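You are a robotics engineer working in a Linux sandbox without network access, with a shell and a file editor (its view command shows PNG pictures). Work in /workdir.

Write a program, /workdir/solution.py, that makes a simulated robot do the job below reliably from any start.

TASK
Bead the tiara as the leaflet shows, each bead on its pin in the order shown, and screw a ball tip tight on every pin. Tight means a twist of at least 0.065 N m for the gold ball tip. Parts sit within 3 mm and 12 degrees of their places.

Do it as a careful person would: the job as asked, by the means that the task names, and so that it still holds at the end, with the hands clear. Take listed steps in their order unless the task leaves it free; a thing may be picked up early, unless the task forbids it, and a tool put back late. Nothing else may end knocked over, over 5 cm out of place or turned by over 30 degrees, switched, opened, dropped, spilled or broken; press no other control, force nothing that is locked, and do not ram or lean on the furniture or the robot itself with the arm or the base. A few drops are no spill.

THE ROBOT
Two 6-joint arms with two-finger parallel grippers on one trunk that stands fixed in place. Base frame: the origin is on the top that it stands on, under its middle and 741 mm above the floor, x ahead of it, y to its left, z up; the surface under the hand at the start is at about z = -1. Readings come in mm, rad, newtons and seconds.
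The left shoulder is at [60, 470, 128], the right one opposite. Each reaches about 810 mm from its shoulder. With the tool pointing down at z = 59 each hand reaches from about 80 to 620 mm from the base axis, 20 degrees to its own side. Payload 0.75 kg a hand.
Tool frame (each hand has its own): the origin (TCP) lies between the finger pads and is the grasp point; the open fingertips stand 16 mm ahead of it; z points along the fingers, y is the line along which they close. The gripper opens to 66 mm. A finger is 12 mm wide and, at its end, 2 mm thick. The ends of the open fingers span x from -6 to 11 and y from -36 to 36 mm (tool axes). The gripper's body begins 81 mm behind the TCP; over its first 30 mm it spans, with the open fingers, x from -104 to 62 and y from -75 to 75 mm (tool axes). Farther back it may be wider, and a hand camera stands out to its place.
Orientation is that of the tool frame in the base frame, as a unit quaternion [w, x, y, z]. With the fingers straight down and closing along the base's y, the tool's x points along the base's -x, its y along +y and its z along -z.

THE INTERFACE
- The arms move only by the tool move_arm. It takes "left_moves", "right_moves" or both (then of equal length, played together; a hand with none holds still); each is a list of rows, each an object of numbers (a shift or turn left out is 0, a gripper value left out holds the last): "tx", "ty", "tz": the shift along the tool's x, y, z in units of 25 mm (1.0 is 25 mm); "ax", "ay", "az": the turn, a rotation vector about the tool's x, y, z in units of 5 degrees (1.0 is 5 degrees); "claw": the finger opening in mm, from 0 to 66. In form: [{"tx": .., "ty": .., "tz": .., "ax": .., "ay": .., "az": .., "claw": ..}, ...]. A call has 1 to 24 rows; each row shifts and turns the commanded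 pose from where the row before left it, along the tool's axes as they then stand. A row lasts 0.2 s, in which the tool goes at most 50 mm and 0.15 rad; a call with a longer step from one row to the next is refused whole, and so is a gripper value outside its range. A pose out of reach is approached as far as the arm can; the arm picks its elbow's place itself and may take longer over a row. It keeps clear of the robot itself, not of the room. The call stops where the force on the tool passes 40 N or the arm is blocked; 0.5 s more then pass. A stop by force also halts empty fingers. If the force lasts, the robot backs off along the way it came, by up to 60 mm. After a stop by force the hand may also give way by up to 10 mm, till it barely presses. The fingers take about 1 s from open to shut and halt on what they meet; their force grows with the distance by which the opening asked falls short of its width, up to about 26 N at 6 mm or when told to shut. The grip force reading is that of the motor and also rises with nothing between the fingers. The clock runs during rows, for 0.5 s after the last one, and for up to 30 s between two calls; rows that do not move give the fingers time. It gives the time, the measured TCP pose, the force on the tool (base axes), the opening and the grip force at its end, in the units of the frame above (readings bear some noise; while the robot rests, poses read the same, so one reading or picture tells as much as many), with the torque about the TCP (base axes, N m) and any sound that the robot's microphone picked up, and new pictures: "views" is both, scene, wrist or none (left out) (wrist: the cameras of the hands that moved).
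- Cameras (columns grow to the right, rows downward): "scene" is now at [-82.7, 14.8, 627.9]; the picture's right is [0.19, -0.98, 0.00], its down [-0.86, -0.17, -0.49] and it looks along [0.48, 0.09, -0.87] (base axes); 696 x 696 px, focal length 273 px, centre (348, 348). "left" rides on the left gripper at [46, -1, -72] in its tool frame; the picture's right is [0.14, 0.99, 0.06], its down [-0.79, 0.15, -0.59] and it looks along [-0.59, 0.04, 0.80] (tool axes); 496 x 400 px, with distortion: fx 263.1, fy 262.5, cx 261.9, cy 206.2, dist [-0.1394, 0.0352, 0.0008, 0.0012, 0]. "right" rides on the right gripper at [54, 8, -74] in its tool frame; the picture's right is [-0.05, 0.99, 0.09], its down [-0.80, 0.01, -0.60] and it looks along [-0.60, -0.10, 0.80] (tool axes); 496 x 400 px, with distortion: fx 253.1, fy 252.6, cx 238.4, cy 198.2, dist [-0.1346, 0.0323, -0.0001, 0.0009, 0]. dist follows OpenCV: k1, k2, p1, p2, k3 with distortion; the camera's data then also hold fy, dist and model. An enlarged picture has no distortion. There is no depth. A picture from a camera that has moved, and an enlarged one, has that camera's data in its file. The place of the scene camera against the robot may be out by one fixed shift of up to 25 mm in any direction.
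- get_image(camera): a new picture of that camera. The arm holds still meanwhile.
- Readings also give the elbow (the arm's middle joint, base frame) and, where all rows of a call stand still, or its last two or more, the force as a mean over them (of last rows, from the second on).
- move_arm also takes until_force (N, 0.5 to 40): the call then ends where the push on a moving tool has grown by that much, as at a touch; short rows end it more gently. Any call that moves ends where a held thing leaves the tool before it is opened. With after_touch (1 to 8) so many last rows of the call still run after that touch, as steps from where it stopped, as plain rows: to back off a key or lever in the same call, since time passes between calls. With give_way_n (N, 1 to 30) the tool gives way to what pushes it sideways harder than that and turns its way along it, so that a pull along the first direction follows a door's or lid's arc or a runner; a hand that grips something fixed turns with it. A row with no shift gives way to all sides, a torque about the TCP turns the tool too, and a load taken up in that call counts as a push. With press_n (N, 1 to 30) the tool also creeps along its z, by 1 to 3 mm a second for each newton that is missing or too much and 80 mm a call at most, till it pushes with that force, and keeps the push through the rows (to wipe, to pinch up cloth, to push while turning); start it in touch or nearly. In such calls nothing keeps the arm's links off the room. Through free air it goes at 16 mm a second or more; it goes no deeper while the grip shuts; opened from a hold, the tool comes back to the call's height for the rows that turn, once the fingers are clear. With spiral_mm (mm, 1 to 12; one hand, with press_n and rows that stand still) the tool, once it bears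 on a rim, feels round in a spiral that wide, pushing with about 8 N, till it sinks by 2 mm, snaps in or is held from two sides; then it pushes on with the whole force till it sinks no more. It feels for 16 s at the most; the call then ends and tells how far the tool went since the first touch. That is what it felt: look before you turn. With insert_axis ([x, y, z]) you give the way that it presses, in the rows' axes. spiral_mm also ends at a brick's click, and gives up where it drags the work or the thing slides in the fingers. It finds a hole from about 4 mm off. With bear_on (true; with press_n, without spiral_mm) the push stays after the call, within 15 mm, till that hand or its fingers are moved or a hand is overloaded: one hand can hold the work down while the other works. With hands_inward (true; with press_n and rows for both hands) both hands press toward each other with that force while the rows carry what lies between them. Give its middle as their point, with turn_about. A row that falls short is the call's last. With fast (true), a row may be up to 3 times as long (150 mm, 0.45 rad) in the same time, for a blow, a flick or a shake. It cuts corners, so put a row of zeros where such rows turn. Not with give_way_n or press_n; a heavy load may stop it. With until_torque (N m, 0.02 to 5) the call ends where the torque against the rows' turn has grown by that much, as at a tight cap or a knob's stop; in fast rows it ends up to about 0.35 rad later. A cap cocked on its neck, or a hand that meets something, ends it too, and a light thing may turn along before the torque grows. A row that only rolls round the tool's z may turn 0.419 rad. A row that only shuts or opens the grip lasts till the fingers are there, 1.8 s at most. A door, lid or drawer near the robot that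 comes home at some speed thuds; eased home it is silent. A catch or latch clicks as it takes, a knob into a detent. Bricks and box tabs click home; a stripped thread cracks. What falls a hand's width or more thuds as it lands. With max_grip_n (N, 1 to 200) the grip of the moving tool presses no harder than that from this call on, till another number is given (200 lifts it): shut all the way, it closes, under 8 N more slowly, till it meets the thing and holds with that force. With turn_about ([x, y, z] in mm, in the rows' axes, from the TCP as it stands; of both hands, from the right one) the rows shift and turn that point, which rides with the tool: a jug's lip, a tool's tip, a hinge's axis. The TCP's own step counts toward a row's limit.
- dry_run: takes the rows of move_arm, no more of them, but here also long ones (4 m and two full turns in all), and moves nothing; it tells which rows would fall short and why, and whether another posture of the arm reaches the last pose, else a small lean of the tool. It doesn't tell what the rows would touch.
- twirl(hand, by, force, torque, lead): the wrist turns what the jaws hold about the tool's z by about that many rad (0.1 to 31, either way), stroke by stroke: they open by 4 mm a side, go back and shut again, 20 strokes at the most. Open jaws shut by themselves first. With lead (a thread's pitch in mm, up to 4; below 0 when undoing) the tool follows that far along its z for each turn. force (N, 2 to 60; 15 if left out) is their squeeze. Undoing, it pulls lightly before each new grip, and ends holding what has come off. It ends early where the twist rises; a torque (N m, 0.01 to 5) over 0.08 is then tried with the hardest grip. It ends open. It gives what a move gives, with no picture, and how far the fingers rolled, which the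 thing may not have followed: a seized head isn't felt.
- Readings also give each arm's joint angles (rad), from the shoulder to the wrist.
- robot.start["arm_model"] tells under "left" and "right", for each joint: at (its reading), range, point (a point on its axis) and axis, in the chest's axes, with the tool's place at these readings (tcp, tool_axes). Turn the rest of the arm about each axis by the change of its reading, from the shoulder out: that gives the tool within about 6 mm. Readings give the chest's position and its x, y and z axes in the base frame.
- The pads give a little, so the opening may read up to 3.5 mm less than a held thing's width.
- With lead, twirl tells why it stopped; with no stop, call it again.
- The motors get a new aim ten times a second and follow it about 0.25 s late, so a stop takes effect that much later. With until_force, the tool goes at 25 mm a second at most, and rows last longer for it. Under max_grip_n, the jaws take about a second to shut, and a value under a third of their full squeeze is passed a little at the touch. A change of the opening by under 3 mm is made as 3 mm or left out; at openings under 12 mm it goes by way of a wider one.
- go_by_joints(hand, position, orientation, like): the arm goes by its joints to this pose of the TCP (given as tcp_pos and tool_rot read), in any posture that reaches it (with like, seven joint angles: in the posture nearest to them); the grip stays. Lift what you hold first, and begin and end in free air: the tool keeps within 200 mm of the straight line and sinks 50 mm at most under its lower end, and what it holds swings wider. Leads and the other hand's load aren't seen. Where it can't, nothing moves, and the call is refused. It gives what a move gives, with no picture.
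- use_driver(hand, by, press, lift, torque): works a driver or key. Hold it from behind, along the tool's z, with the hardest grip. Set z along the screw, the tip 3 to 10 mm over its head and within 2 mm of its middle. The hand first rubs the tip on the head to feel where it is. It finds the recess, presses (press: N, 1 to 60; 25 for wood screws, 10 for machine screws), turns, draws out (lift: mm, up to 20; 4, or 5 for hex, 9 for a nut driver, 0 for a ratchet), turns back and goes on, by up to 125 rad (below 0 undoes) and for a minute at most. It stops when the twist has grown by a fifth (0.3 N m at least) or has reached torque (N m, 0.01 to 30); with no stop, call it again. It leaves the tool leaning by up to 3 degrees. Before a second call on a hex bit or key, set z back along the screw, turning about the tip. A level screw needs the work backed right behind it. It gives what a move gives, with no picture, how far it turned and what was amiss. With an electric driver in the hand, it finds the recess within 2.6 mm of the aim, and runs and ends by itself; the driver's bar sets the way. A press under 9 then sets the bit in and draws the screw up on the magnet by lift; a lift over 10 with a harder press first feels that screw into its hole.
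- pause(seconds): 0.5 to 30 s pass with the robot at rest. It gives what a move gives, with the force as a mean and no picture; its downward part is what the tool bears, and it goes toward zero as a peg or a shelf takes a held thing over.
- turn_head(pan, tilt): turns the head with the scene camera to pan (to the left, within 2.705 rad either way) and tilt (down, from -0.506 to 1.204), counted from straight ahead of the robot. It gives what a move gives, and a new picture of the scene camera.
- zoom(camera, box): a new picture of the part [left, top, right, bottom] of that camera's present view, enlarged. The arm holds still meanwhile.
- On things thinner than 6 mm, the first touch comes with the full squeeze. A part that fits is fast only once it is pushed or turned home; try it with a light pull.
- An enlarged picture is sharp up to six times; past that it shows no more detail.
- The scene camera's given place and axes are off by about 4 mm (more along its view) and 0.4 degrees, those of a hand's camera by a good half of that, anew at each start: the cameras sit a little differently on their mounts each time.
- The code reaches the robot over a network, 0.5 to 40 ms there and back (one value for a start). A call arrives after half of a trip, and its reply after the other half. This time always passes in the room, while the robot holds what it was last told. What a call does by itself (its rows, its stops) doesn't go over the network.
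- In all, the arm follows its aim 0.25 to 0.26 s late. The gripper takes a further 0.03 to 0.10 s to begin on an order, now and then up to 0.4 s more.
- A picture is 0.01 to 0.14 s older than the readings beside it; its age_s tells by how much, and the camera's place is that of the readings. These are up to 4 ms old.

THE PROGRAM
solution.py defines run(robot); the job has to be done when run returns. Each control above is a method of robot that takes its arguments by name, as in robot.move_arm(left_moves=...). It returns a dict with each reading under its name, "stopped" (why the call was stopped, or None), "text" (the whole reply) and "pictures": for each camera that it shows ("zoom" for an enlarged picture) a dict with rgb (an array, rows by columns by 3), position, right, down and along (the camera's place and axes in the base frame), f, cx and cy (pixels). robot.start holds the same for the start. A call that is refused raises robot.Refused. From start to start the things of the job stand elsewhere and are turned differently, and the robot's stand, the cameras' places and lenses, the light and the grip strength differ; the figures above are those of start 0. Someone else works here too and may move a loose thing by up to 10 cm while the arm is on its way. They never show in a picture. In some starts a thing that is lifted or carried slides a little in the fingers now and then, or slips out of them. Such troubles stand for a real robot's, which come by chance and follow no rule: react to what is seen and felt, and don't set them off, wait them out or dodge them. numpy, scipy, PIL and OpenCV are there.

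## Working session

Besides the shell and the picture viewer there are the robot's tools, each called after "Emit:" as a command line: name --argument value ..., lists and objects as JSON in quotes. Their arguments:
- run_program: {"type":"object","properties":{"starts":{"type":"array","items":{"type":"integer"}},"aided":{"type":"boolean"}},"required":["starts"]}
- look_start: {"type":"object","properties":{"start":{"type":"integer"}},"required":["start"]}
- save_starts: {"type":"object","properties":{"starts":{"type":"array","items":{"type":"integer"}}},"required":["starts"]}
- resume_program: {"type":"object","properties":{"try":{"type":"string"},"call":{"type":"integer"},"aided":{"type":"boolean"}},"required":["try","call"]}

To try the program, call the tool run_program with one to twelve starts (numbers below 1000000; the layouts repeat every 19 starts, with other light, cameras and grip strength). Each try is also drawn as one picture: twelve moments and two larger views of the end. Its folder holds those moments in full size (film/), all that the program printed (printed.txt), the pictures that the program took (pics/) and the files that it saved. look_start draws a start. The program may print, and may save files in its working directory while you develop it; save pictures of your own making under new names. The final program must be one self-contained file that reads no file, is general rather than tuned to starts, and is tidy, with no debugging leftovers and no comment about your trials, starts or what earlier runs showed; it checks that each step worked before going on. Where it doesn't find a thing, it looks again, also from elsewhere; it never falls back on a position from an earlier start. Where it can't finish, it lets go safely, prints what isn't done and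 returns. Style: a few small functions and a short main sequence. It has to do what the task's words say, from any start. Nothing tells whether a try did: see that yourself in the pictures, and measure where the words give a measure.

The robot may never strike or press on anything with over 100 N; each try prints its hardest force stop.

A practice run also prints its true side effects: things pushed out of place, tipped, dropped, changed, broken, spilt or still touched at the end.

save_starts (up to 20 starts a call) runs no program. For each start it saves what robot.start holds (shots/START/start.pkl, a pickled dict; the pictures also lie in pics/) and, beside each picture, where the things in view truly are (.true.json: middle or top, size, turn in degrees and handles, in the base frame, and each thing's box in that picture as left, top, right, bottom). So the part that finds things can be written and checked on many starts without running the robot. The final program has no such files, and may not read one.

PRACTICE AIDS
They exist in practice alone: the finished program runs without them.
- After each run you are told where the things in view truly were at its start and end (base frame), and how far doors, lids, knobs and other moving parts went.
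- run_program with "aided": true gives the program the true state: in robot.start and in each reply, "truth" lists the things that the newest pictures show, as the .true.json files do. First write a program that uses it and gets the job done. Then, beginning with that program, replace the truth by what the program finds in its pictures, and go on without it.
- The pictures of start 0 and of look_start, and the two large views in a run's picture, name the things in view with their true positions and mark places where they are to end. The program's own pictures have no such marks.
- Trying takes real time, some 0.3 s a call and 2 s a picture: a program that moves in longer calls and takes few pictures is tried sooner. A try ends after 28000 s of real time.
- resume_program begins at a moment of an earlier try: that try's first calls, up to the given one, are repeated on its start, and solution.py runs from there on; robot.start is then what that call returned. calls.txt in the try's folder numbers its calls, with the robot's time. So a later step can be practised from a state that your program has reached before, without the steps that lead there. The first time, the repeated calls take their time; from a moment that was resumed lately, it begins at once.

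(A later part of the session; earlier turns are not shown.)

```bash
cd /workdir && cat src/d_arm.py src/e_bench.py
```

```text
# ---------------------------------------------------------------- the arms

SIX = [0, 1, 3, 4, 5, 6]


class Chain:
    """Kinematics of one arm whose joints read short by the given offsets."""

    def __init__(self, start, side, offsets=0.0):
        model, chest = start["arm_model"][side], UP * start["chest position"][2]
        self.at, self.limits = np.array(model["at"])[SIX] - offsets, np.array(model["range"])[SIX]
        self.points, self.axes = np.array(model["point"])[SIX] + chest, unit(np.array(model["axis"])[SIX])
        self.tool = Pose(model["tcp"] + chest, turn(rotvec(np.array(model["tool_axes"]).T)))
        self.shoulder, self.sense = self.points[1], np.sign(self.axes[5] @ self.tool.axis)

    def forward(self, q):
        """The tool's pose and its Jacobian."""
        R, shift, axes, points = np.eye(3), np.zeros(3), [], []
        for axis, point, change in zip(self.axes, self.points, q - self.at):
            axes.append(R @ axis)
            points.append(R @ point + shift)
            R = R @ turn(axis * change)
            shift = points[-1] - R @ point
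        tool, axes = Pose(shift, R) * self.tool, np.array(axes)
        return tool, np.vstack([np.cross(axes, tool.p - np.array(points)).T, axes.T])

    def pose(self, q):
        return self.forward(q)[0]

    def inverse(self, goal):
        """Joint angles for a pose of the tool, or None where it lies out of easy reach."""
        wrist, home = goal.p - goal.axis * length(self.tool.p - self.points[4]) - self.shoulder, self.points[4] - self.shoulder
        if not 200 < length(wrist) < 592:
            return None
        swing = (np.arctan2(wrist[1], wrist[0]) - np.arctan2(home[1], home[0])) * self.axes[0, 2]
        q = np.array([self.at[0] + swing, 0.2, 1.4, 0.0, 1.5, 0.0])
        between = self.pose(q).R.T @ goal.R
        q[5] = np.arctan2(between[1, 0] - between[0, 1], between[0, 0] + between[1, 1]) * self.sense
        for _ in range(25):
            tool, J = self.forward(q)
            step = np.linalg.solve(J, np.r_[goal.p - tool.p, rotvec(goal.R @ tool.R.T)])
            q += step * min(1, 0.4 / (abs(step).max() + 1e-12))
            if abs(step).max() < 1e-4:
                q[5] = (q[5] + np.pi) % (2 * np.pi) - np.pi
                inside = (q > self.limits[:, 0] + 0.13).all() and (q < self.limits[:, 1] - 0.13).all()
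                return q if inside and q[4] > 0.4 and abs(q[3]) < 1.6 else None
        return None


class Arm:
    """One arm with its hand and camera; it moves along joint paths and allows for the joints' friction."""

    def __init__(self, robot, side):
        self.robot, self.side, self.lens = robot, side, robot.start["pictures"][side]
        self.nominal = self.chain = Chain(robot.start, side)
        self.read(robot.start)
        self.aim, self.eye = self.q, self.tool.inverse() * camera_of(self.lens)
        self.held, self.grey, outward = None, np.zeros(2), 1 if side == "left" else -1
        self.park, *self.waypoints = (self.nominal.inverse(Pose([x, y * outward, z], pointing_down(0)))
                                      for x, y, z in ((170, 390, 170), (230, 200, 170), (130, 200, 170), (200, 280, 70)))

    @property
    def tool(self):
        return self.chain.pose(self.q)

    def cloud(self, opening, laden=False):
        """Points on the hand in the tool's axes, and the margin that each needs."""
        fingers, across = Fingers(opening), np.linspace(0, 1, 3)[:, None, None]
        sections = np.array([fingers.cut(z) for z in range(15, -40, -5)])
        sections = (sections[:, :2].reshape(-1, 3) * across + sections[:, 2:].reshape(-1, 3) * (1 - across)).reshape(-1, 3)
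        points = np.vstack([*fingers.both(sections), *fingers.both(block((-24, 32), (4, 28), (-36, -62), spacing=20)),
                            block((-24, 27), (-76, 76), (-64, -100), spacing=20), block((-104, -45), (-25, 25), (-86, -145), spacing=26),
                            self.eye(block((-14, 14), (-14, 14), (-28, 2), spacing=16)), block((-36, 36), (-36, 36), (-115, -235), spacing=40)])
        if laden and self.held:
            points = np.vstack([points, self.held.pose(self.held.kind.solid[::4])])
        return points, 0.5 + 0.07 * np.maximum(15 - points[:, 2], 0)

    def raised(self, q, rise):
        """Joint angles with the hand higher by that much: straight up, or else swung up at the shoulder."""
        tool, J = self.chain.forward(q)
        above = self.chain.inverse(tool.moved(UP * rise))
        if above is not None and abs(above - q).max() < 1.2:
            return above
        return q + np.eye(6)[1] * rise * np.sign(J[2, 1]) / max(abs(J[2, 1]), 250)

    def read(self, reply):
        """Take the joint angles that agree best with all readings of a reply."""
        q = np.array(reply[self.side + "_joint angles"])[SIX]
        tool, J = self.nominal.forward(q)
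        axes = Rotation.from_quat(np.roll(reply[self.side + "_tool_rot"], -1)).as_matrix()
        weight = 1 / np.repeat([0.15, 0.001], 3)
        miss = np.r_[reply[self.side + "_tcp_pos"] - tool.p, rotvec(axes @ tool.R.T)] * weight
        self.q = q + np.linalg.lstsq(np.vstack([J * weight[:, None], np.eye(6) / 0.0006]), np.r_[miss, np.zeros(6)], rcond=None)[0]
        self.opening, self.reply = reply[self.side + "_gripper_width"], reply

    def slack(self, q):
        """By how much the command has to lead each joint: its sag and its friction."""
        reach = length((self.nominal.pose(q).p - self.nominal.shoulder)[:2])
        return np.array([0, 15 - 0.062 * reach, 0, 0, 0, 0]) / 1e3, np.array([1.2, 2.5 + 0.023 * reach, 6.5, 3.5, 2.5, 2]) / 1e3

    def rows(self, a, b, speed):
        """Rows of move_arm that take the command from joint angles a to b."""
        for count in range(1, 200):
            poses = [self.nominal.pose(q) for q in np.linspace(a, b, count + 1)]
            steps = [before.inverse() * after for before, after in zip(poses, poses[1:])]
            steps = np.array([np.r_[step.p / 25, np.degrees(rotvec(step.R)) / 5] for step in steps])
            if length(steps[:, :3]).max() * 25 < speed * 0.2 and length(steps[:, 3:]).max() < 1.6:
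                break
        return [dict(zip(("tx", "ty", "tz", "ax", "ay", "az"), step.tolist())) for step in steps]

    def play(self, rows, **options):
        """Run rows; tells whether a twist that was asked for ended them."""
        for i in range(0, len(rows), 24):
            self.read(self.robot.move_arm(**{self.side + "_moves": rows[i:i + 24]}, **options))
            if self.reply["stopped"]:
                self.aim = self.q
                if "torque grew" not in self.reply["stopped"]:
                    raise Setback(f"the {self.side} arm was {self.reply['stopped']}")
                return True
        return False

    def follow(self, path, speed=200, opening=None, touching=False):
        """Move through a list of joint angles; the fingers go to the given opening meanwhile."""
        before = last = self.q
        lag, rows = self.aim - self.q, []
        for goal in path:
            sag, friction = self.slack(goal)
            way = np.where(abs(goal - last) > 8e-4, np.sign(goal - last), 0)
            lag = np.where(way != 0, sag + way * friction, lag)
            for aim, pace in [(last + lag, 200)] * (speed < 100) + [(goal + lag, speed)]:
                rows, self.aim = rows + self.rows(self.aim, aim, pace), aim
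            before, last = last, goal
        if opening is not None:
            rows[0]["claw"] = float(opening)
        self.play(rows + [{}])
        if not touching:
            likely = np.where((self.q - before) * way > 0.003, lag, np.clip(self.aim - self.q, sag - friction, sag + friction))
            self.aim = self.aim + (self.q + likely - self.aim) * (0.5 if speed < 100 else 0.9)

    def glide(self, goal, speed=50, **options):
        """Move the tool straight to a pose nearby."""
        now = self.tool
        twist, count = rotvec(goal.R @ now.R.T), 1 + int(length(goal.p - now.p) / 40)
        path = [self.chain.inverse(now.moved((goal.p - now.p) * t, twist * t)) for t in np.arange(1, count + 1) / count]
        if any(q is None or abs(q[5] - self.q[5]) > np.pi for q in path):
            raise Setback(f"a pose is out of the {self.side} arm's reach")
        self.follow(path, speed, **options)

    def rise(self, height):
        self.glide(self.tool.moved(UP * height))

    def roll(self, by, **options):
        """Turn the hand about the tool's z; tells how far it got and whether the twist stopped it."""
        count, before = 1 + int(abs(by) / 0.28), self.q[5]
        self.aim = self.aim + np.eye(6)[5] * by * self.chain.sense
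        stopped = self.play([{"az": float(np.degrees(by / count) / 5)}] * count, **options)
        return (self.q[5] - before) * self.chain.sense, stopped

    def grip(self, opening):
        self.play([{"claw": float(opening)}])

    def look(self, point, radius):
        """A view of what lies round a point, with the fingers marked as hiding."""
        view = enlarge(self.robot, self.side, self.lens, self.tool * self.eye, point, radius)
        view.hide(self.tool(solid) for solid in Fingers(self.opening).solids())
        return view


# ---------------------------------------------------------------- the bench and ways through it

HOVER = 22
SPINS = np.array([turn(UP * np.radians(spin)) for spin in range(0, 360, 15)])


class Bench:
    """What stands on the table, and where a hand may go among it."""

    PEGS = np.array(list(product((-101, -41, 19), (-236, -181, -126, 126, 181, 236), [4])))
    CLIPS = np.array([-68 * level(131), -68 * level(-131)]) + UP * 19
    MOUNTS = np.array([[0, 0, 50, 56]] + [[60, y, top, radius] for y in (470, -470) for top, radius in ((170, 75), (14, 103))])

    def __init__(self):
        self.tiara, self.leaflet, self.loose = Tiara(), Leaflet(), []
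        self.kit = self.tiara.pose

    @property
    def board(self):
        """The board lies as the kit was found, and slides along with the tiara."""
        return Pose([*self.tiara.pose.p[:2], self.kit.p[2]], self.kit.R)

    def slabs(self, points):
        """For table, board, disc and band: how far points lie outside each, and how far above it."""
        x, y, z = np.moveaxis(self.board.inverse()(points) / self.tiara.size, -1, 0)
        r = np.hypot(x, y)
        outside = [r * 0 - 1e3, np.maximum(abs(x + 23.5) - 120.5, abs(y) - 282), r - 66, np.maximum(abs(r - 68) - 2.5, x - 48)]
        return np.array(outside) * self.tiara.size, np.array([z + 11.5, z, z - 12, z - 15]) * self.tiara.size

    def floor(self, point):
        """The point under a point on which a thing would come to rest."""
        outside, above = self.slabs(point)
        return point - UP * above[:3][outside[:3] < 0].min()

    def is_open(self, point):
        """Whether a loose part can lie at a point: not on the robot's own mounts, nor in the band."""
        in_band = self.slabs(point)[0][3] < 4
        return point[0] > -20 and not in_band and (length(self.MOUNTS[:, :2] - point[:2]) > self.MOUNTS[:, 3]).all()

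    def columns(self, but):
        """Top middle and radius of each upright round obstacle."""
        tiara, size = self.tiara, self.tiara.size
        found = [[*top, 1.5] for top in self.board(self.PEGS * size)] + [[*top, 9] for top in self.board(self.CLIPS * size)]
        found += [[*part.pose.p + UP * part.kind.reach, part.kind.reach + 1] for part in self.loose if part is not but]
        for pin in tiara.pins:
            found += [[*tiara.pose(pin.foot * size), 5]] + [[*tiara.end(pin), 4]] * (pin is not but)
            found += [[*tiara.seat(pin, i) + UP * kind.height * 0.4, kind.radius] for i, kind in enumerate(pin.stack) if pin is not but]
        return np.vstack([found, self.MOUNTS])

    def clearings(self, arms, but):
        """Level spots, clear of other things, that both hands can reach; the roomiest first."""
        columns, found = self.columns(but), []
        for point in product(range(110, 420, 20), range(-120, 121, 20), [0]):
            spot = self.floor(np.array(point, float))
            ground = [self.floor(spot + 14 * level(a))[2] for a in range(0, 360, 45)]
            room = min((length(columns[:, :2] - spot[:2]) - columns[:, 3]).min(), self.gaps(spot[None] + UP * 20, columns)[4, 0] - 70)
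            reached = all(length(spot + UP * 240 - arm.chain.shoulder) < 585 for arm in arms)
            if reached and room > 22 and np.ptp(ground) < 1 and self.slabs(spot)[0][3] > 14:
                found.append((min(room, 45) + 0.5 * spot[2] - 0.05 * length(spot - self.tiara.pose.p), spot))
        return [spot for _, spot in sorted(found, key=lambda item: -item[0])]

    def gaps(self, points, columns):
        """The distance of each point from each obstacle."""
        outside, above = self.slabs(points)
        x, y, z = self.leaflet.pose.inverse()(points).T
        card = np.maximum.reduce([(z * Leaflet.lean - x) * 0.86 - 4, abs(y) - Leaflet.half_width - 4, z - Leaflet.height - 4])
        lamp, wall = length(np.c_[x - 60, y - 350, z - 300]) - 100, 170 - x
        pole = np.hypot(points[:, 0] + 0.13 * points[:, 2], points[:, 1]) - 42
        near = columns[length(columns[:, :2] - points[:, :2].mean(0)) < 220 + columns[:, 3]]
        beside = np.hypot(points[:, 0] - near[:, :1], points[:, 1] - near[:, 1:2]) - near[:, 3:]
        return np.vstack([np.maximum(outside, above), card, lamp, wall, pole, np.maximum(beside, points[:, 2] - near[:, 2:3])])

    def room(self, arm, pose):
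        cloud, margin = arm.cloud(arm.opening)
        return (self.gaps(pose(cloud), self.columns(None)) - margin).min()

    def stances(self, arm, site, tilt, point, opening, but=None, rise=HOVER, leeway=0):
        """Cost and pose of each way to have a site at a point of the tool, tilted against the site's axis; best first."""
        poses = [Pose(site.p - R @ point, R) for R in site.R @ SPINS @ pointing_down(0, tilt) if R[2, 2] < -0.45 and abs(R[2, 1]) < 0.3]
        if not poses:
            return []
        (cloud, margin), columns, found = arm.cloud(opening), self.columns(but), []
        sight = np.linspace(point, arm.eye.p, 16)[1:]
        for pose in poses:
            gaps = (self.gaps(pose(cloud), columns) - margin).min(1)
            q = arm.chain.inverse(pose) if gaps.min() > -leeway else None
            if q is not None and arm.chain.inverse(pose.moved(UP * rise)) is not None:
                strain = 0.1 * q[5] ** 2 + 0.3 * q[3] ** 2 + 3 * np.exp(-3 * q[2]) + 10 * abs(pose.R[2, 1])
                hidden = max(6 - self.gaps(pose(sight), columns).min(), 0)
                found.append((3 * np.exp(-gaps / 5).sum() + 10 * max(-gaps.min(), 0) + strain + hidden, pose))
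        return sorted(found, key=first)

    def shortfall(self, arm, path):
        """By how much the hand comes too near to anything along a list of joint angles; more room is asked far from both ends."""
        (cloud, margin), columns = arm.cloud(arm.opening, laden=True), self.columns(None)
        steps = [q for a, b in zip(path, path[1:]) for q in np.linspace(a, b, 2 + int(abs(b - a).max() / 0.03))]
        hands = [arm.chain.pose(q)(cloud) for q in steps]
        gaps = np.array([(self.gaps(hand, columns) - margin).min() for hand in hands])
        out, back = (0.2 * np.array([length(hand - hands[end]).mean() for hand in hands]) + min(gaps[end], 2) - 2 for end in (0, -1))
        return (np.minimum(np.minimum(out, back), 10) - gaps).max()

    def route(self, arm, goal):
        """Joint angles that lead to a goal, as low over the table as is safe."""
        tried = []
        for via, rises in product([[]] + [[q] for q in arm.waypoints], sorted(product((0, 25, 55, 100, 160), repeat=2), key=sum)):
            path = [arm.raised(arm.q, rises[0]), *via, arm.raised(goal, rises[1]), goal]
            tried.append((self.shortfall(arm, [arm.q] + path), path))
            if tried[-1][0] <= 0:
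                break
        shortfall, path = min(tried, key=first)
        if shortfall > 8:
            raise Setback(f"there is no free way for the {arm.side} arm")
        return path
```

```bash
cd /workdir && cat src/f_cell.py src/g_pick.py
```

```text
# ---------------------------------------------------------------- finding things and getting the arms true

class Cell:
    """The robot at its bench."""

    def __init__(self, robot):
        self.robot, self.bench, self.arms = robot, Bench(), [Arm(robot, side) for side in ("left", "right")]
        self.tiara, self.lens, self.head, self.grey = self.bench.tiara, None, None, np.zeros(2)

    def travel(self, arm, goal, opening=None):
        """Take an arm through free air to the given joint angles."""
        for _ in range(2):
            arm.follow(self.bench.route(arm, goal), opening=opening)
            if abs(arm.q - goal).max() < 0.06:
                return
        raise Setback(f"the {arm.side} arm falls short of its goal")

    def park(self, arms):
        for arm in arms:
            if abs(arm.q - arm.park).max() > 0.06:
                self.travel(arm, arm.park)

    def go(self, arm, pose, opening=None):
        """Take a tool to a pose in free air, with the other arm out of the way."""
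        goal = arm.chain.inverse(pose)
        if goal is None:
            raise Setback(f"a pose is out of the {arm.side} arm's reach")
        self.park(other for other in self.arms if other is not arm)
        self.travel(arm, goal, opening)

    def overlook(self, point, radius):
        return enlarge(self.robot, "scene", self.lens, self.head, np.array(point, float), radius)

    def find_kit(self):
        """Find tiara and leaflet from the head; gives the view that shows them."""
        for pan in (0.0, 0.4, -0.4):
            self.lens = self.robot.turn_head(pan=pan, tilt=1.1)["pictures"]["scene"]
            self.head = camera_of(self.lens)
            view, tiara = self.overlook([400, 300 * pan, 60], 380), self.tiara
            starts = [view.align(tiara, Pose([290, 300 * pan, z]), 180) for z in (-40, 5, 50)]
            pose, share = best(view.fit(tiara, view.align(tiara, start.moved(0, UP * yaw), 12), [4, 4, 3, 2, 2], [20, 20, 20, 0.005, 0.005, 0.05])
                               for start in starts for yaw in (-0.2, -0.1, 0, 0.1, 0.2))
            if share > 0.55:
                self.grey = tiara.grey(view, pose)
                self.bench.kit = tiara.pose = Pose(view.at_height(view.project(pose.p), 5), pose.R)
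                self.find_leaflet(view)
                return view
        raise Setback("the tiara is not seen")

    def find_leaflet(self, view):
        leaflet, near = self.bench.leaflet, self.tiara.pose * Pose([150, -10, -9])
        starts = [view.align(leaflet, near.moved(UP * z, UP * yaw), 90) for z in (-15, 15) for yaw in (-0.12, -0.04, 0.04, 0.12)]
        pose, share = best(view.fit(leaflet, start, [12, 8, 6, 4, 3, 2], [30, 30, 15, 0.005, 0.01, 0.1]) for start in starts)
        leaflet.pose = Pose(view.at_height(view.project(pose.p), near.p[2]), pose.R) if share > 0.55 else near * Pose([-40, 0, 0])

    def true_eye(self, arm):
        """Find where a hand's camera sits, from the sight of its open fingers."""
        view = enlarge(self.robot, arm.side, arm.lens, arm.eye, np.array([3.0, 0, 0]), 45)
        pose, share = view.fit(Fingers(arm.opening), Pose([0, 0, 0]), [12, 12, 8, 6, 4, 3, 2], [3, 3, 3, 0.001, 0.001, 0.001])
        if share > 0.6:
            arm.eye = pose.inverse() * arm.eye
        return share > 0.6

    def sight_tiara(self, arm, doubt):
        """The tiara's pose per unit of size in the axes of a hand's camera, or None; doubt is in mm."""
        tiara = self.tiara
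        view = arm.look(tiara.pose([-15, 0, 20]), 100 + doubt)
        starts = [view.align(tiara, tiara.pose.moved(UP * z * doubt), 10 + 1.5 * doubt) for z in (-0.5, 0, 0.5)]
        pose, share = best(view.fit(tiara, view.align(tiara, start.moved(0, UP * yaw * (doubt + 20)), 6), [6, 6, 4, 4, 3, 2, 2], [15] * 3 + [0.06] * 3)
                           for start in starts for yaw in (-0.002, 0, 0.002))
        if share > 0.55:
            arm.grey, seen = tiara.grey(view, pose), view.camera.inverse() * pose
            return Pose(seen.p / tiara.size, seen.R)

    def solve(self, sightings, near):
        """Find the tiara's pose and size and each joint's offset, so that all sightings agree."""
        def unpack(x):
            return Pose(x[:3], turn(UP * x[3])), x[4], dict(zip(self.arms, x[5:].reshape(2, 6)))

        def misses(x):
            pose, size, offsets = unpack(x)
            told = [arm.nominal.pose(q + offsets[arm]) * arm.eye * Pose(seen.p * size, seen.R) for arm, q, seen in sightings]
            return np.r_[(x - prior) / doubt, np.ravel([np.r_[(t([-30, 0, 20]) - pose([-30, 0, 20])) / 0.6, rotvec(t.R @ pose.R.T) / 0.006] for t in told])]

        prior = np.r_[near.p, rotvec(near.R)[2], 1, np.zeros(12)]
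        doubt = np.r_[25, 25, 10, 0.015, 0.05, np.radians([0.8, 0.8, 0.8, 3, 2, 5] * 2)]
        rough = least_squares(misses, prior, x_scale=doubt, loss="soft_l1", f_scale=2, max_nfev=30)
        self.tiara.pose, self.tiara.size, offsets = unpack(least_squares(misses, rough.x, x_scale=doubt, loss="cauchy", f_scale=3, max_nfev=15).x)
        self.bench.kit = self.tiara.pose
        for arm in self.arms:
            arm.chain = Chain(self.robot.start, arm.side, offsets[arm])

    def viewpoints(self, arm):
        """Poses from which a hand sees the tiara, each as unlike the earlier ones as can be."""
        poses = []
        for gap, lean, tilt, yaw in product((190, 140), (0, -0.35, 0.35), (0, -15, 15, -30, 30), range(0, 360, 30)):
            R = pointing_down(yaw, tilt) @ turn([lean, 0, 0])
            poses.append(Pose(self.tiara.pose([-15, 0, 20]) - R @ [-25, 0, gap], R))
        poses = [(pose, arm.chain.inverse(pose.moved(pose.axis * -10))) for pose in poses if self.bench.room(arm, pose) > 25]
        poses = [(pose, q * [3, 3, 3, 1, 1, 0.5]) for pose, q in poses if q is not None and abs(q[5]) < 2.6]
        apart = np.full(len(poses), np.inf)
        for _ in range(min(len(poses), 14)):
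            pose, q = poses[apart.argmax()]
            apart = np.minimum(apart, [length(other - q) for _, other in poses])
            yield pose

    def calibrate(self):
        """Look at the tiara from many sides with both hands, to learn where the hands truly are."""
        sightings, near = [], self.tiara.pose
        for arm in self.arms:
            count, eye_found = 0, self.true_eye(arm)
            for pose in self.viewpoints(arm):
                if count < 8 and arm.chain.inverse(pose) is not None:
                    self.go(arm, pose)
                    eye_found, seen = eye_found or self.true_eye(arm), self.sight_tiara(arm, 40 / (1 + 2 * count))
                    if seen:
                        sightings, count = sightings + [(arm, arm.q, seen)], count + 1
                        self.solve(sightings, near)
            if count < 4:
                raise Setback(f"the {arm.side} hand does not see the tiara well enough")

    def get_ready(self):
        """Find the kit, true up hands and head on the tiara, and find the loose parts."""
        for arm in self.arms:
            arm.follow([arm.park], opening=66)
        view = self.find_kit()
        self.calibrate()
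        self.true_head(view)
        self.survey()

    def true_head(self, view):
        tiara = self.tiara
        starts = [view.align(tiara, tiara.pose.moved(view.camera.axis * depth), 40) for depth in (-25, 0, 25)]
        pose, _ = best(view.fit(tiara, start, [4, 4, 3, 2, 2], [20, 20, 20, 0.003, 0.003, 0.01]) for start in starts)
        view.camera = self.head = self.head.moved(tiara.pose.p - pose.p)
        self.find_leaflet(view)
        self.kinds = {name: Kind(name, tiara.size) for name in KINDS}

    def parts_in(self, view, point, grey, kinds, expected=False):
        """Strength, pixel and likely place of each loose part that a view shows."""
        view.hide([self.bench.leaflet.pose(self.bench.leaflet.solid), *self.tiara.worn()])
        for kind in kinds:
            for strength, pixel in kind.spots(view, point, grey, expected):
                above = view.at_height(pixel, self.tiara.pose.p[2] + kind.radius)
                place = view.at_height(pixel, self.bench.floor(above)[2] + kind.radius)
                if self.bench.is_open(place):
                    yield strength, pixel, Part(kind, place)

    def check_tiara(self):
        """See from the head whether the tiara has been moved, and follow it if so."""
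        tiara, view = self.tiara, self.overlook(self.tiara.pose.p, 200)
        starts = [tiara.pose] + [view.align(tiara, tiara.pose.moved(0, UP * yaw), 120) for yaw in (-0.3, -0.15, 0, 0.15, 0.3)]
        pose, share = best(view.fit(tiara, view.align(tiara, start, 8), [4, 4, 3, 2, 2], [20, 20, 0.1, 0.002, 0.002, 0.1]) for start in starts)
        if share > 0.55 and length(pose.p - tiara.pose.p) > 5:
            self.bench.kit = tiara.pose = pose

    def survey(self):
        """Find the loose parts from the head."""
        self.park(self.arms)
        self.check_tiara()
        found = []
        for point in product((110, 360), (-280, 10, 300), [0]):
            found += self.parts_in(self.overlook(point, 165), np.array(point), self.grey, self.kinds.values())
        self.bench.loose = []
        for _, _, part in sorted(found, key=lambda seen: -seen[0]):
            if all(length(part.pose.p - other.pose.p) > 11 for other in self.bench.loose):
                self.bench.loose.append(part)


# ---------------------------------------------------------------- picking up and setting down

LEANS = {0: 8, 8: 10, 16: 13, None: 30}  # the cost of setting a part down at each lean (degrees), or just as it lay


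class Held(Part):
    """A part as it sits in the fingers of a tool that takes it at a pose: they centre it, and square it if they can."""

    def __init__(self, part, tool):
        inside = tool.inverse() * part.pose
        axis = inside.axis * (-1 if part.kind.is_bead and inside.axis[2] > 0 else 1)
        super().__init__(part.kind, inside.p * [1, 0, 1])
        self.crosswise, self.tilt_as_taken = abs(axis[1]) > 0.35, tilt_of(tool.R[2])
        self.pose.R = inside.R if self.crosswise else pointing_down(0, tilt_of(axis)).T


def pinch(part, slant):
    """Where the middle of a part is to sit in the axes of a tool that is so many degrees off the vertical."""
    below = (part.kind.depth(part.pose.axis) - 2 - 4 * np.sin(np.radians(slant))) / np.cos(np.radians(min(slant, 70)))
    return np.array([3.3 if part.kind.is_bead or slant > 3 else 0.7, 0, np.clip(15 - below, 9, 12)])


def span(kind):
    """The opening with which the fingers come and go."""
    return 2 * kind.radius + 9


def tilt_of(axis):
    """The tilt in degrees that a tool needs to have an axis, given in its own axes, upright."""
    return np.degrees(np.arctan2(axis[0], -axis[2]))


def watch(cell, arm, part):
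    """Take a close view of a loose part and learn from it; tells whether it is there."""
    view, at = arm.look(part.pose.p, 30), part.pose.p
    seen = [(length(other.pose.p - at), pixel) for _, pixel, other in cell.parts_in(view, at, arm.grey, [part.kind], expected=True)]
    return any(off < 25 and part.learn(view, pixel) for off, pixel in sorted(seen, key=first))


def lookouts(cell, point, gap, subject=None):
    """The handier arm that can look at a point from a gap beyond its fingers, with cost and pose of each way to do it."""
    for arm in sorted(cell.arms, key=lambda arm: length(arm.chain.shoulder - point) - 60 * (abs(arm.q - arm.park).max() > 0.06)):
        ways = [(cost + abs(tilt + 15) / 15, pose) for tilt in (-30, -15, 0, 38)
                for cost, pose in cell.bench.stances(arm, Pose(point), tilt, np.array([3.3, 0, gap]), 45, subject, rise=0)]
        if ways:
            return arm, sorted(ways, key=first)
    return None, []


def circle(cell, point, subject, count):
    """Take a hand to so many lookouts on different sides of a point, one after the other."""
    (arm, ways), rays = lookouts(cell, point, 68, subject), []
    ways = [(cost, pose, unit(point - pose(arm.eye.p))) for cost, pose in ways]
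    for _ in range(min(count, len(ways))):
        _, pose, ray = min(ways, key=lambda way: way[0] + sum(15 * max(0.8 - angle(way[2], other), 0) for other in rays))
        rays.append(ray)
        cell.go(arm, pose, 45)
        yield arm


def inspect(cell, part):
    """Look at a part from several sides, till it is clear how it lies; tells whether it is there."""
    part.sightings, misses = [], 0
    for arm in circle(cell, part.pose.p, part, 5):
        misses += not watch(cell, arm, part)
        if len(part.sightings) > 1 and part.lead > 0.2 or misses > 1 + len(part.sightings):
            break
    return len(part.sightings) > 1


def suspects(cell, kind, near):
    """Parts of a kind: those known, then those that the head sees anew, then those that the hands' cameras find."""
    for again in (False, True):
        if again:
            cell.survey()
        yield from sorted((part for part in cell.bench.loose if part.kind is kind), key=lambda part: length(part.pose.p - near))
    for point in sorted(product(range(50, 540, 120), range(-420, 421, 120), [0]), key=lambda point: length(point - cell.tiara.pose.p)):
        point = cell.bench.floor(np.array(point, float))
        arm, ways = lookouts(cell, point, 150)
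        for _, pose in ways[:1]:
            cell.go(arm, pose, 66)
            for _, _, part in list(cell.parts_in(arm.look(point, 105), point, arm.grey, [kind])):
                cell.bench.loose.append(part)
                yield part


def locate(cell, kind, near):
    """A loose part of a kind, with its pose known from close by."""
    for part in suspects(cell, kind, near):
        if inspect(cell, part):
            return part
        cell.bench.loose.remove(part)
    raise Setback(f"no {kind.name} is found")


def holds(cell, part, tilts, slack=9, leeway=0):
    """Cost, arm, pose and opening of ways to take a part so that its axis has one of the tilts against the tool."""
    kind, opening = part.kind, 2 * part.kind.radius + slack
    sites = [part.pose] + [Pose(part.pose.p, standing(-part.pose.axis))] * kind.is_bead
    for arm, site, tilt in product(cell.arms, sites, tilts):
        point = pinch(part, abs(abs(tilt) - np.degrees(angle(site.axis, UP))))
        for cost, pose in cell.bench.stances(arm, site, tilt, point, opening, part, leeway=leeway)[:1]:
            yield cost + abs(tilt) / 15, arm, pose, opening


def crosswise_holds(cell, part, slack, leeway):
    """The same for taking a lying part by its ends, or askew."""
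    opening = 2 * part.kind.reach + slack + 1
    for arm, tilt in product(cell.arms, (0, 12, -12, 24, -24, 36, -36)):
        for cost, pose in cell.bench.stances(arm, Pose(part.pose.p), tilt, pinch(part, abs(tilt)), opening, part, leeway=leeway):
            along = abs(pose.R[:, 1] @ part.pose.axis)
            if along > 0.4:
                yield cost + abs(tilt) / 15 + 20 * (1 - along), arm, pose, opening


def take(cell, arm, part, pose, opening):
    """Pick a part up with the tool at about the given pose; tells whether it lay as planned and was taken."""
    planned, kind = part.pose, part.kind
    cell.go(arm, pose.moved(UP * HOVER), opening)
    if not watch(cell, arm, part):
        raise Setback(f"the {kind.name} is not where it was seen")
    agreement = part.pose.axis @ planned.axis
    if (abs(agreement) if kind.is_bead else agreement) < np.cos(0.17) or length(part.pose.p - planned.p) > 4:
        return False
    pose = pose.moved(part.pose.p - planned.p)
    arm.glide(pose.moved(UP * 9))
    arm.glide(pose, touching=True)
    arm.grip(0)
    arm.held = Held(part, arm.tool)
    cell.bench.loose.remove(part)
    arm.rise(HOVER)
    check_hold(arm)
    return True


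def check_hold(arm):
    kind = arm.held.kind
    if arm.opening < 2 * kind.radius - 5:
        arm.held = None
        raise Setback(f"the {kind.name} is not in the fingers")


def follow_held(arm, view):
    """Bring the pose of the held part in the fingers up to date; tells how well it fits."""
    check_hold(arm)
    kind, tool = arm.held.kind, arm.tool
    now, sway = tool * arm.held.pose, 0.06 if kind.is_bead else 0.001
    pose, share = best(kind.fit(view, start, [1, 0.7, 1.5], sway) for start in (now, view.align(kind, now, 5, np.array([UP, tool.R[:, 1] * 0.2]))))
    if share > 0.35:
        arm.held.pose = tool.inverse() * pose
    view.hide([(tool * arm.held.pose)(kind.solid * 1.05)])
    return share


def headroom(held, R):
    """How high the middle of a held part is when it, or a fingertip before it, comes to the floor."""
    return UP * max(held.kind.depth(R @ held.pose.axis), 1 - ((Fingers.END - held.pose.p) @ R[2]).min())


def placing(cell, arm, held, lean, spots, handy=True):
    """A pose of the tool that has a held part at a lean on one of the spots, handy for the next grip; or None."""
    if held.crosswise and lean is not None:
        return None
    tilt = held.tilt_as_taken if lean is None else tilt_of(held.pose.axis) - np.sign(held.pose.axis[0]) * lean
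    middle = headroom(held, pointing_down(0, tilt))
    for spot in spots:
        for _, pose in cell.bench.stances(arm, Pose(spot + middle), tilt, held.pose.p, 2 * held.kind.reach + 9, held):
            lying = Part(held.kind, spot + middle)
            lying.pose.R = standing(pose.R @ held.pose.axis)
            if lean is not None or not handy or lying.pose.axis[2] < -0.7 or any(holds(cell, lying, (0, 54, -54, 66, -66))):
                return pose


def set_down(cell, arm):
    """Set the held part down where both hands can reach it, upright if that can be done."""
    part, spots = arm.held, cell.bench.clearings(cell.arms, None)
    poses = (placing(cell, arm, part, lean, spots, handy) for handy in (True, False) for lean in LEANS)
    pose = next(filter(None, poses), None)
    if pose is None:
        raise Setback(f"there is no place to set the {part.kind.name} down")
    cell.go(arm, pose.moved(UP * HOVER))
    follow_held(arm, arm.look(arm.tool(part.pose.p), 25))
    middle = pose(part.pose.p)
    pose = pose.moved(cell.bench.floor(middle) + headroom(part, pose.R) - middle)
    arm.glide(pose.moved(UP * 7))
    arm.glide(pose, touching=True)
    arm.grip(arm.opening + 10)
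    arm.held = None
    cell.bench.loose.append(Part(part.kind, arm.tool(part.pose.p)))
    arm.rise(HOVER)
```

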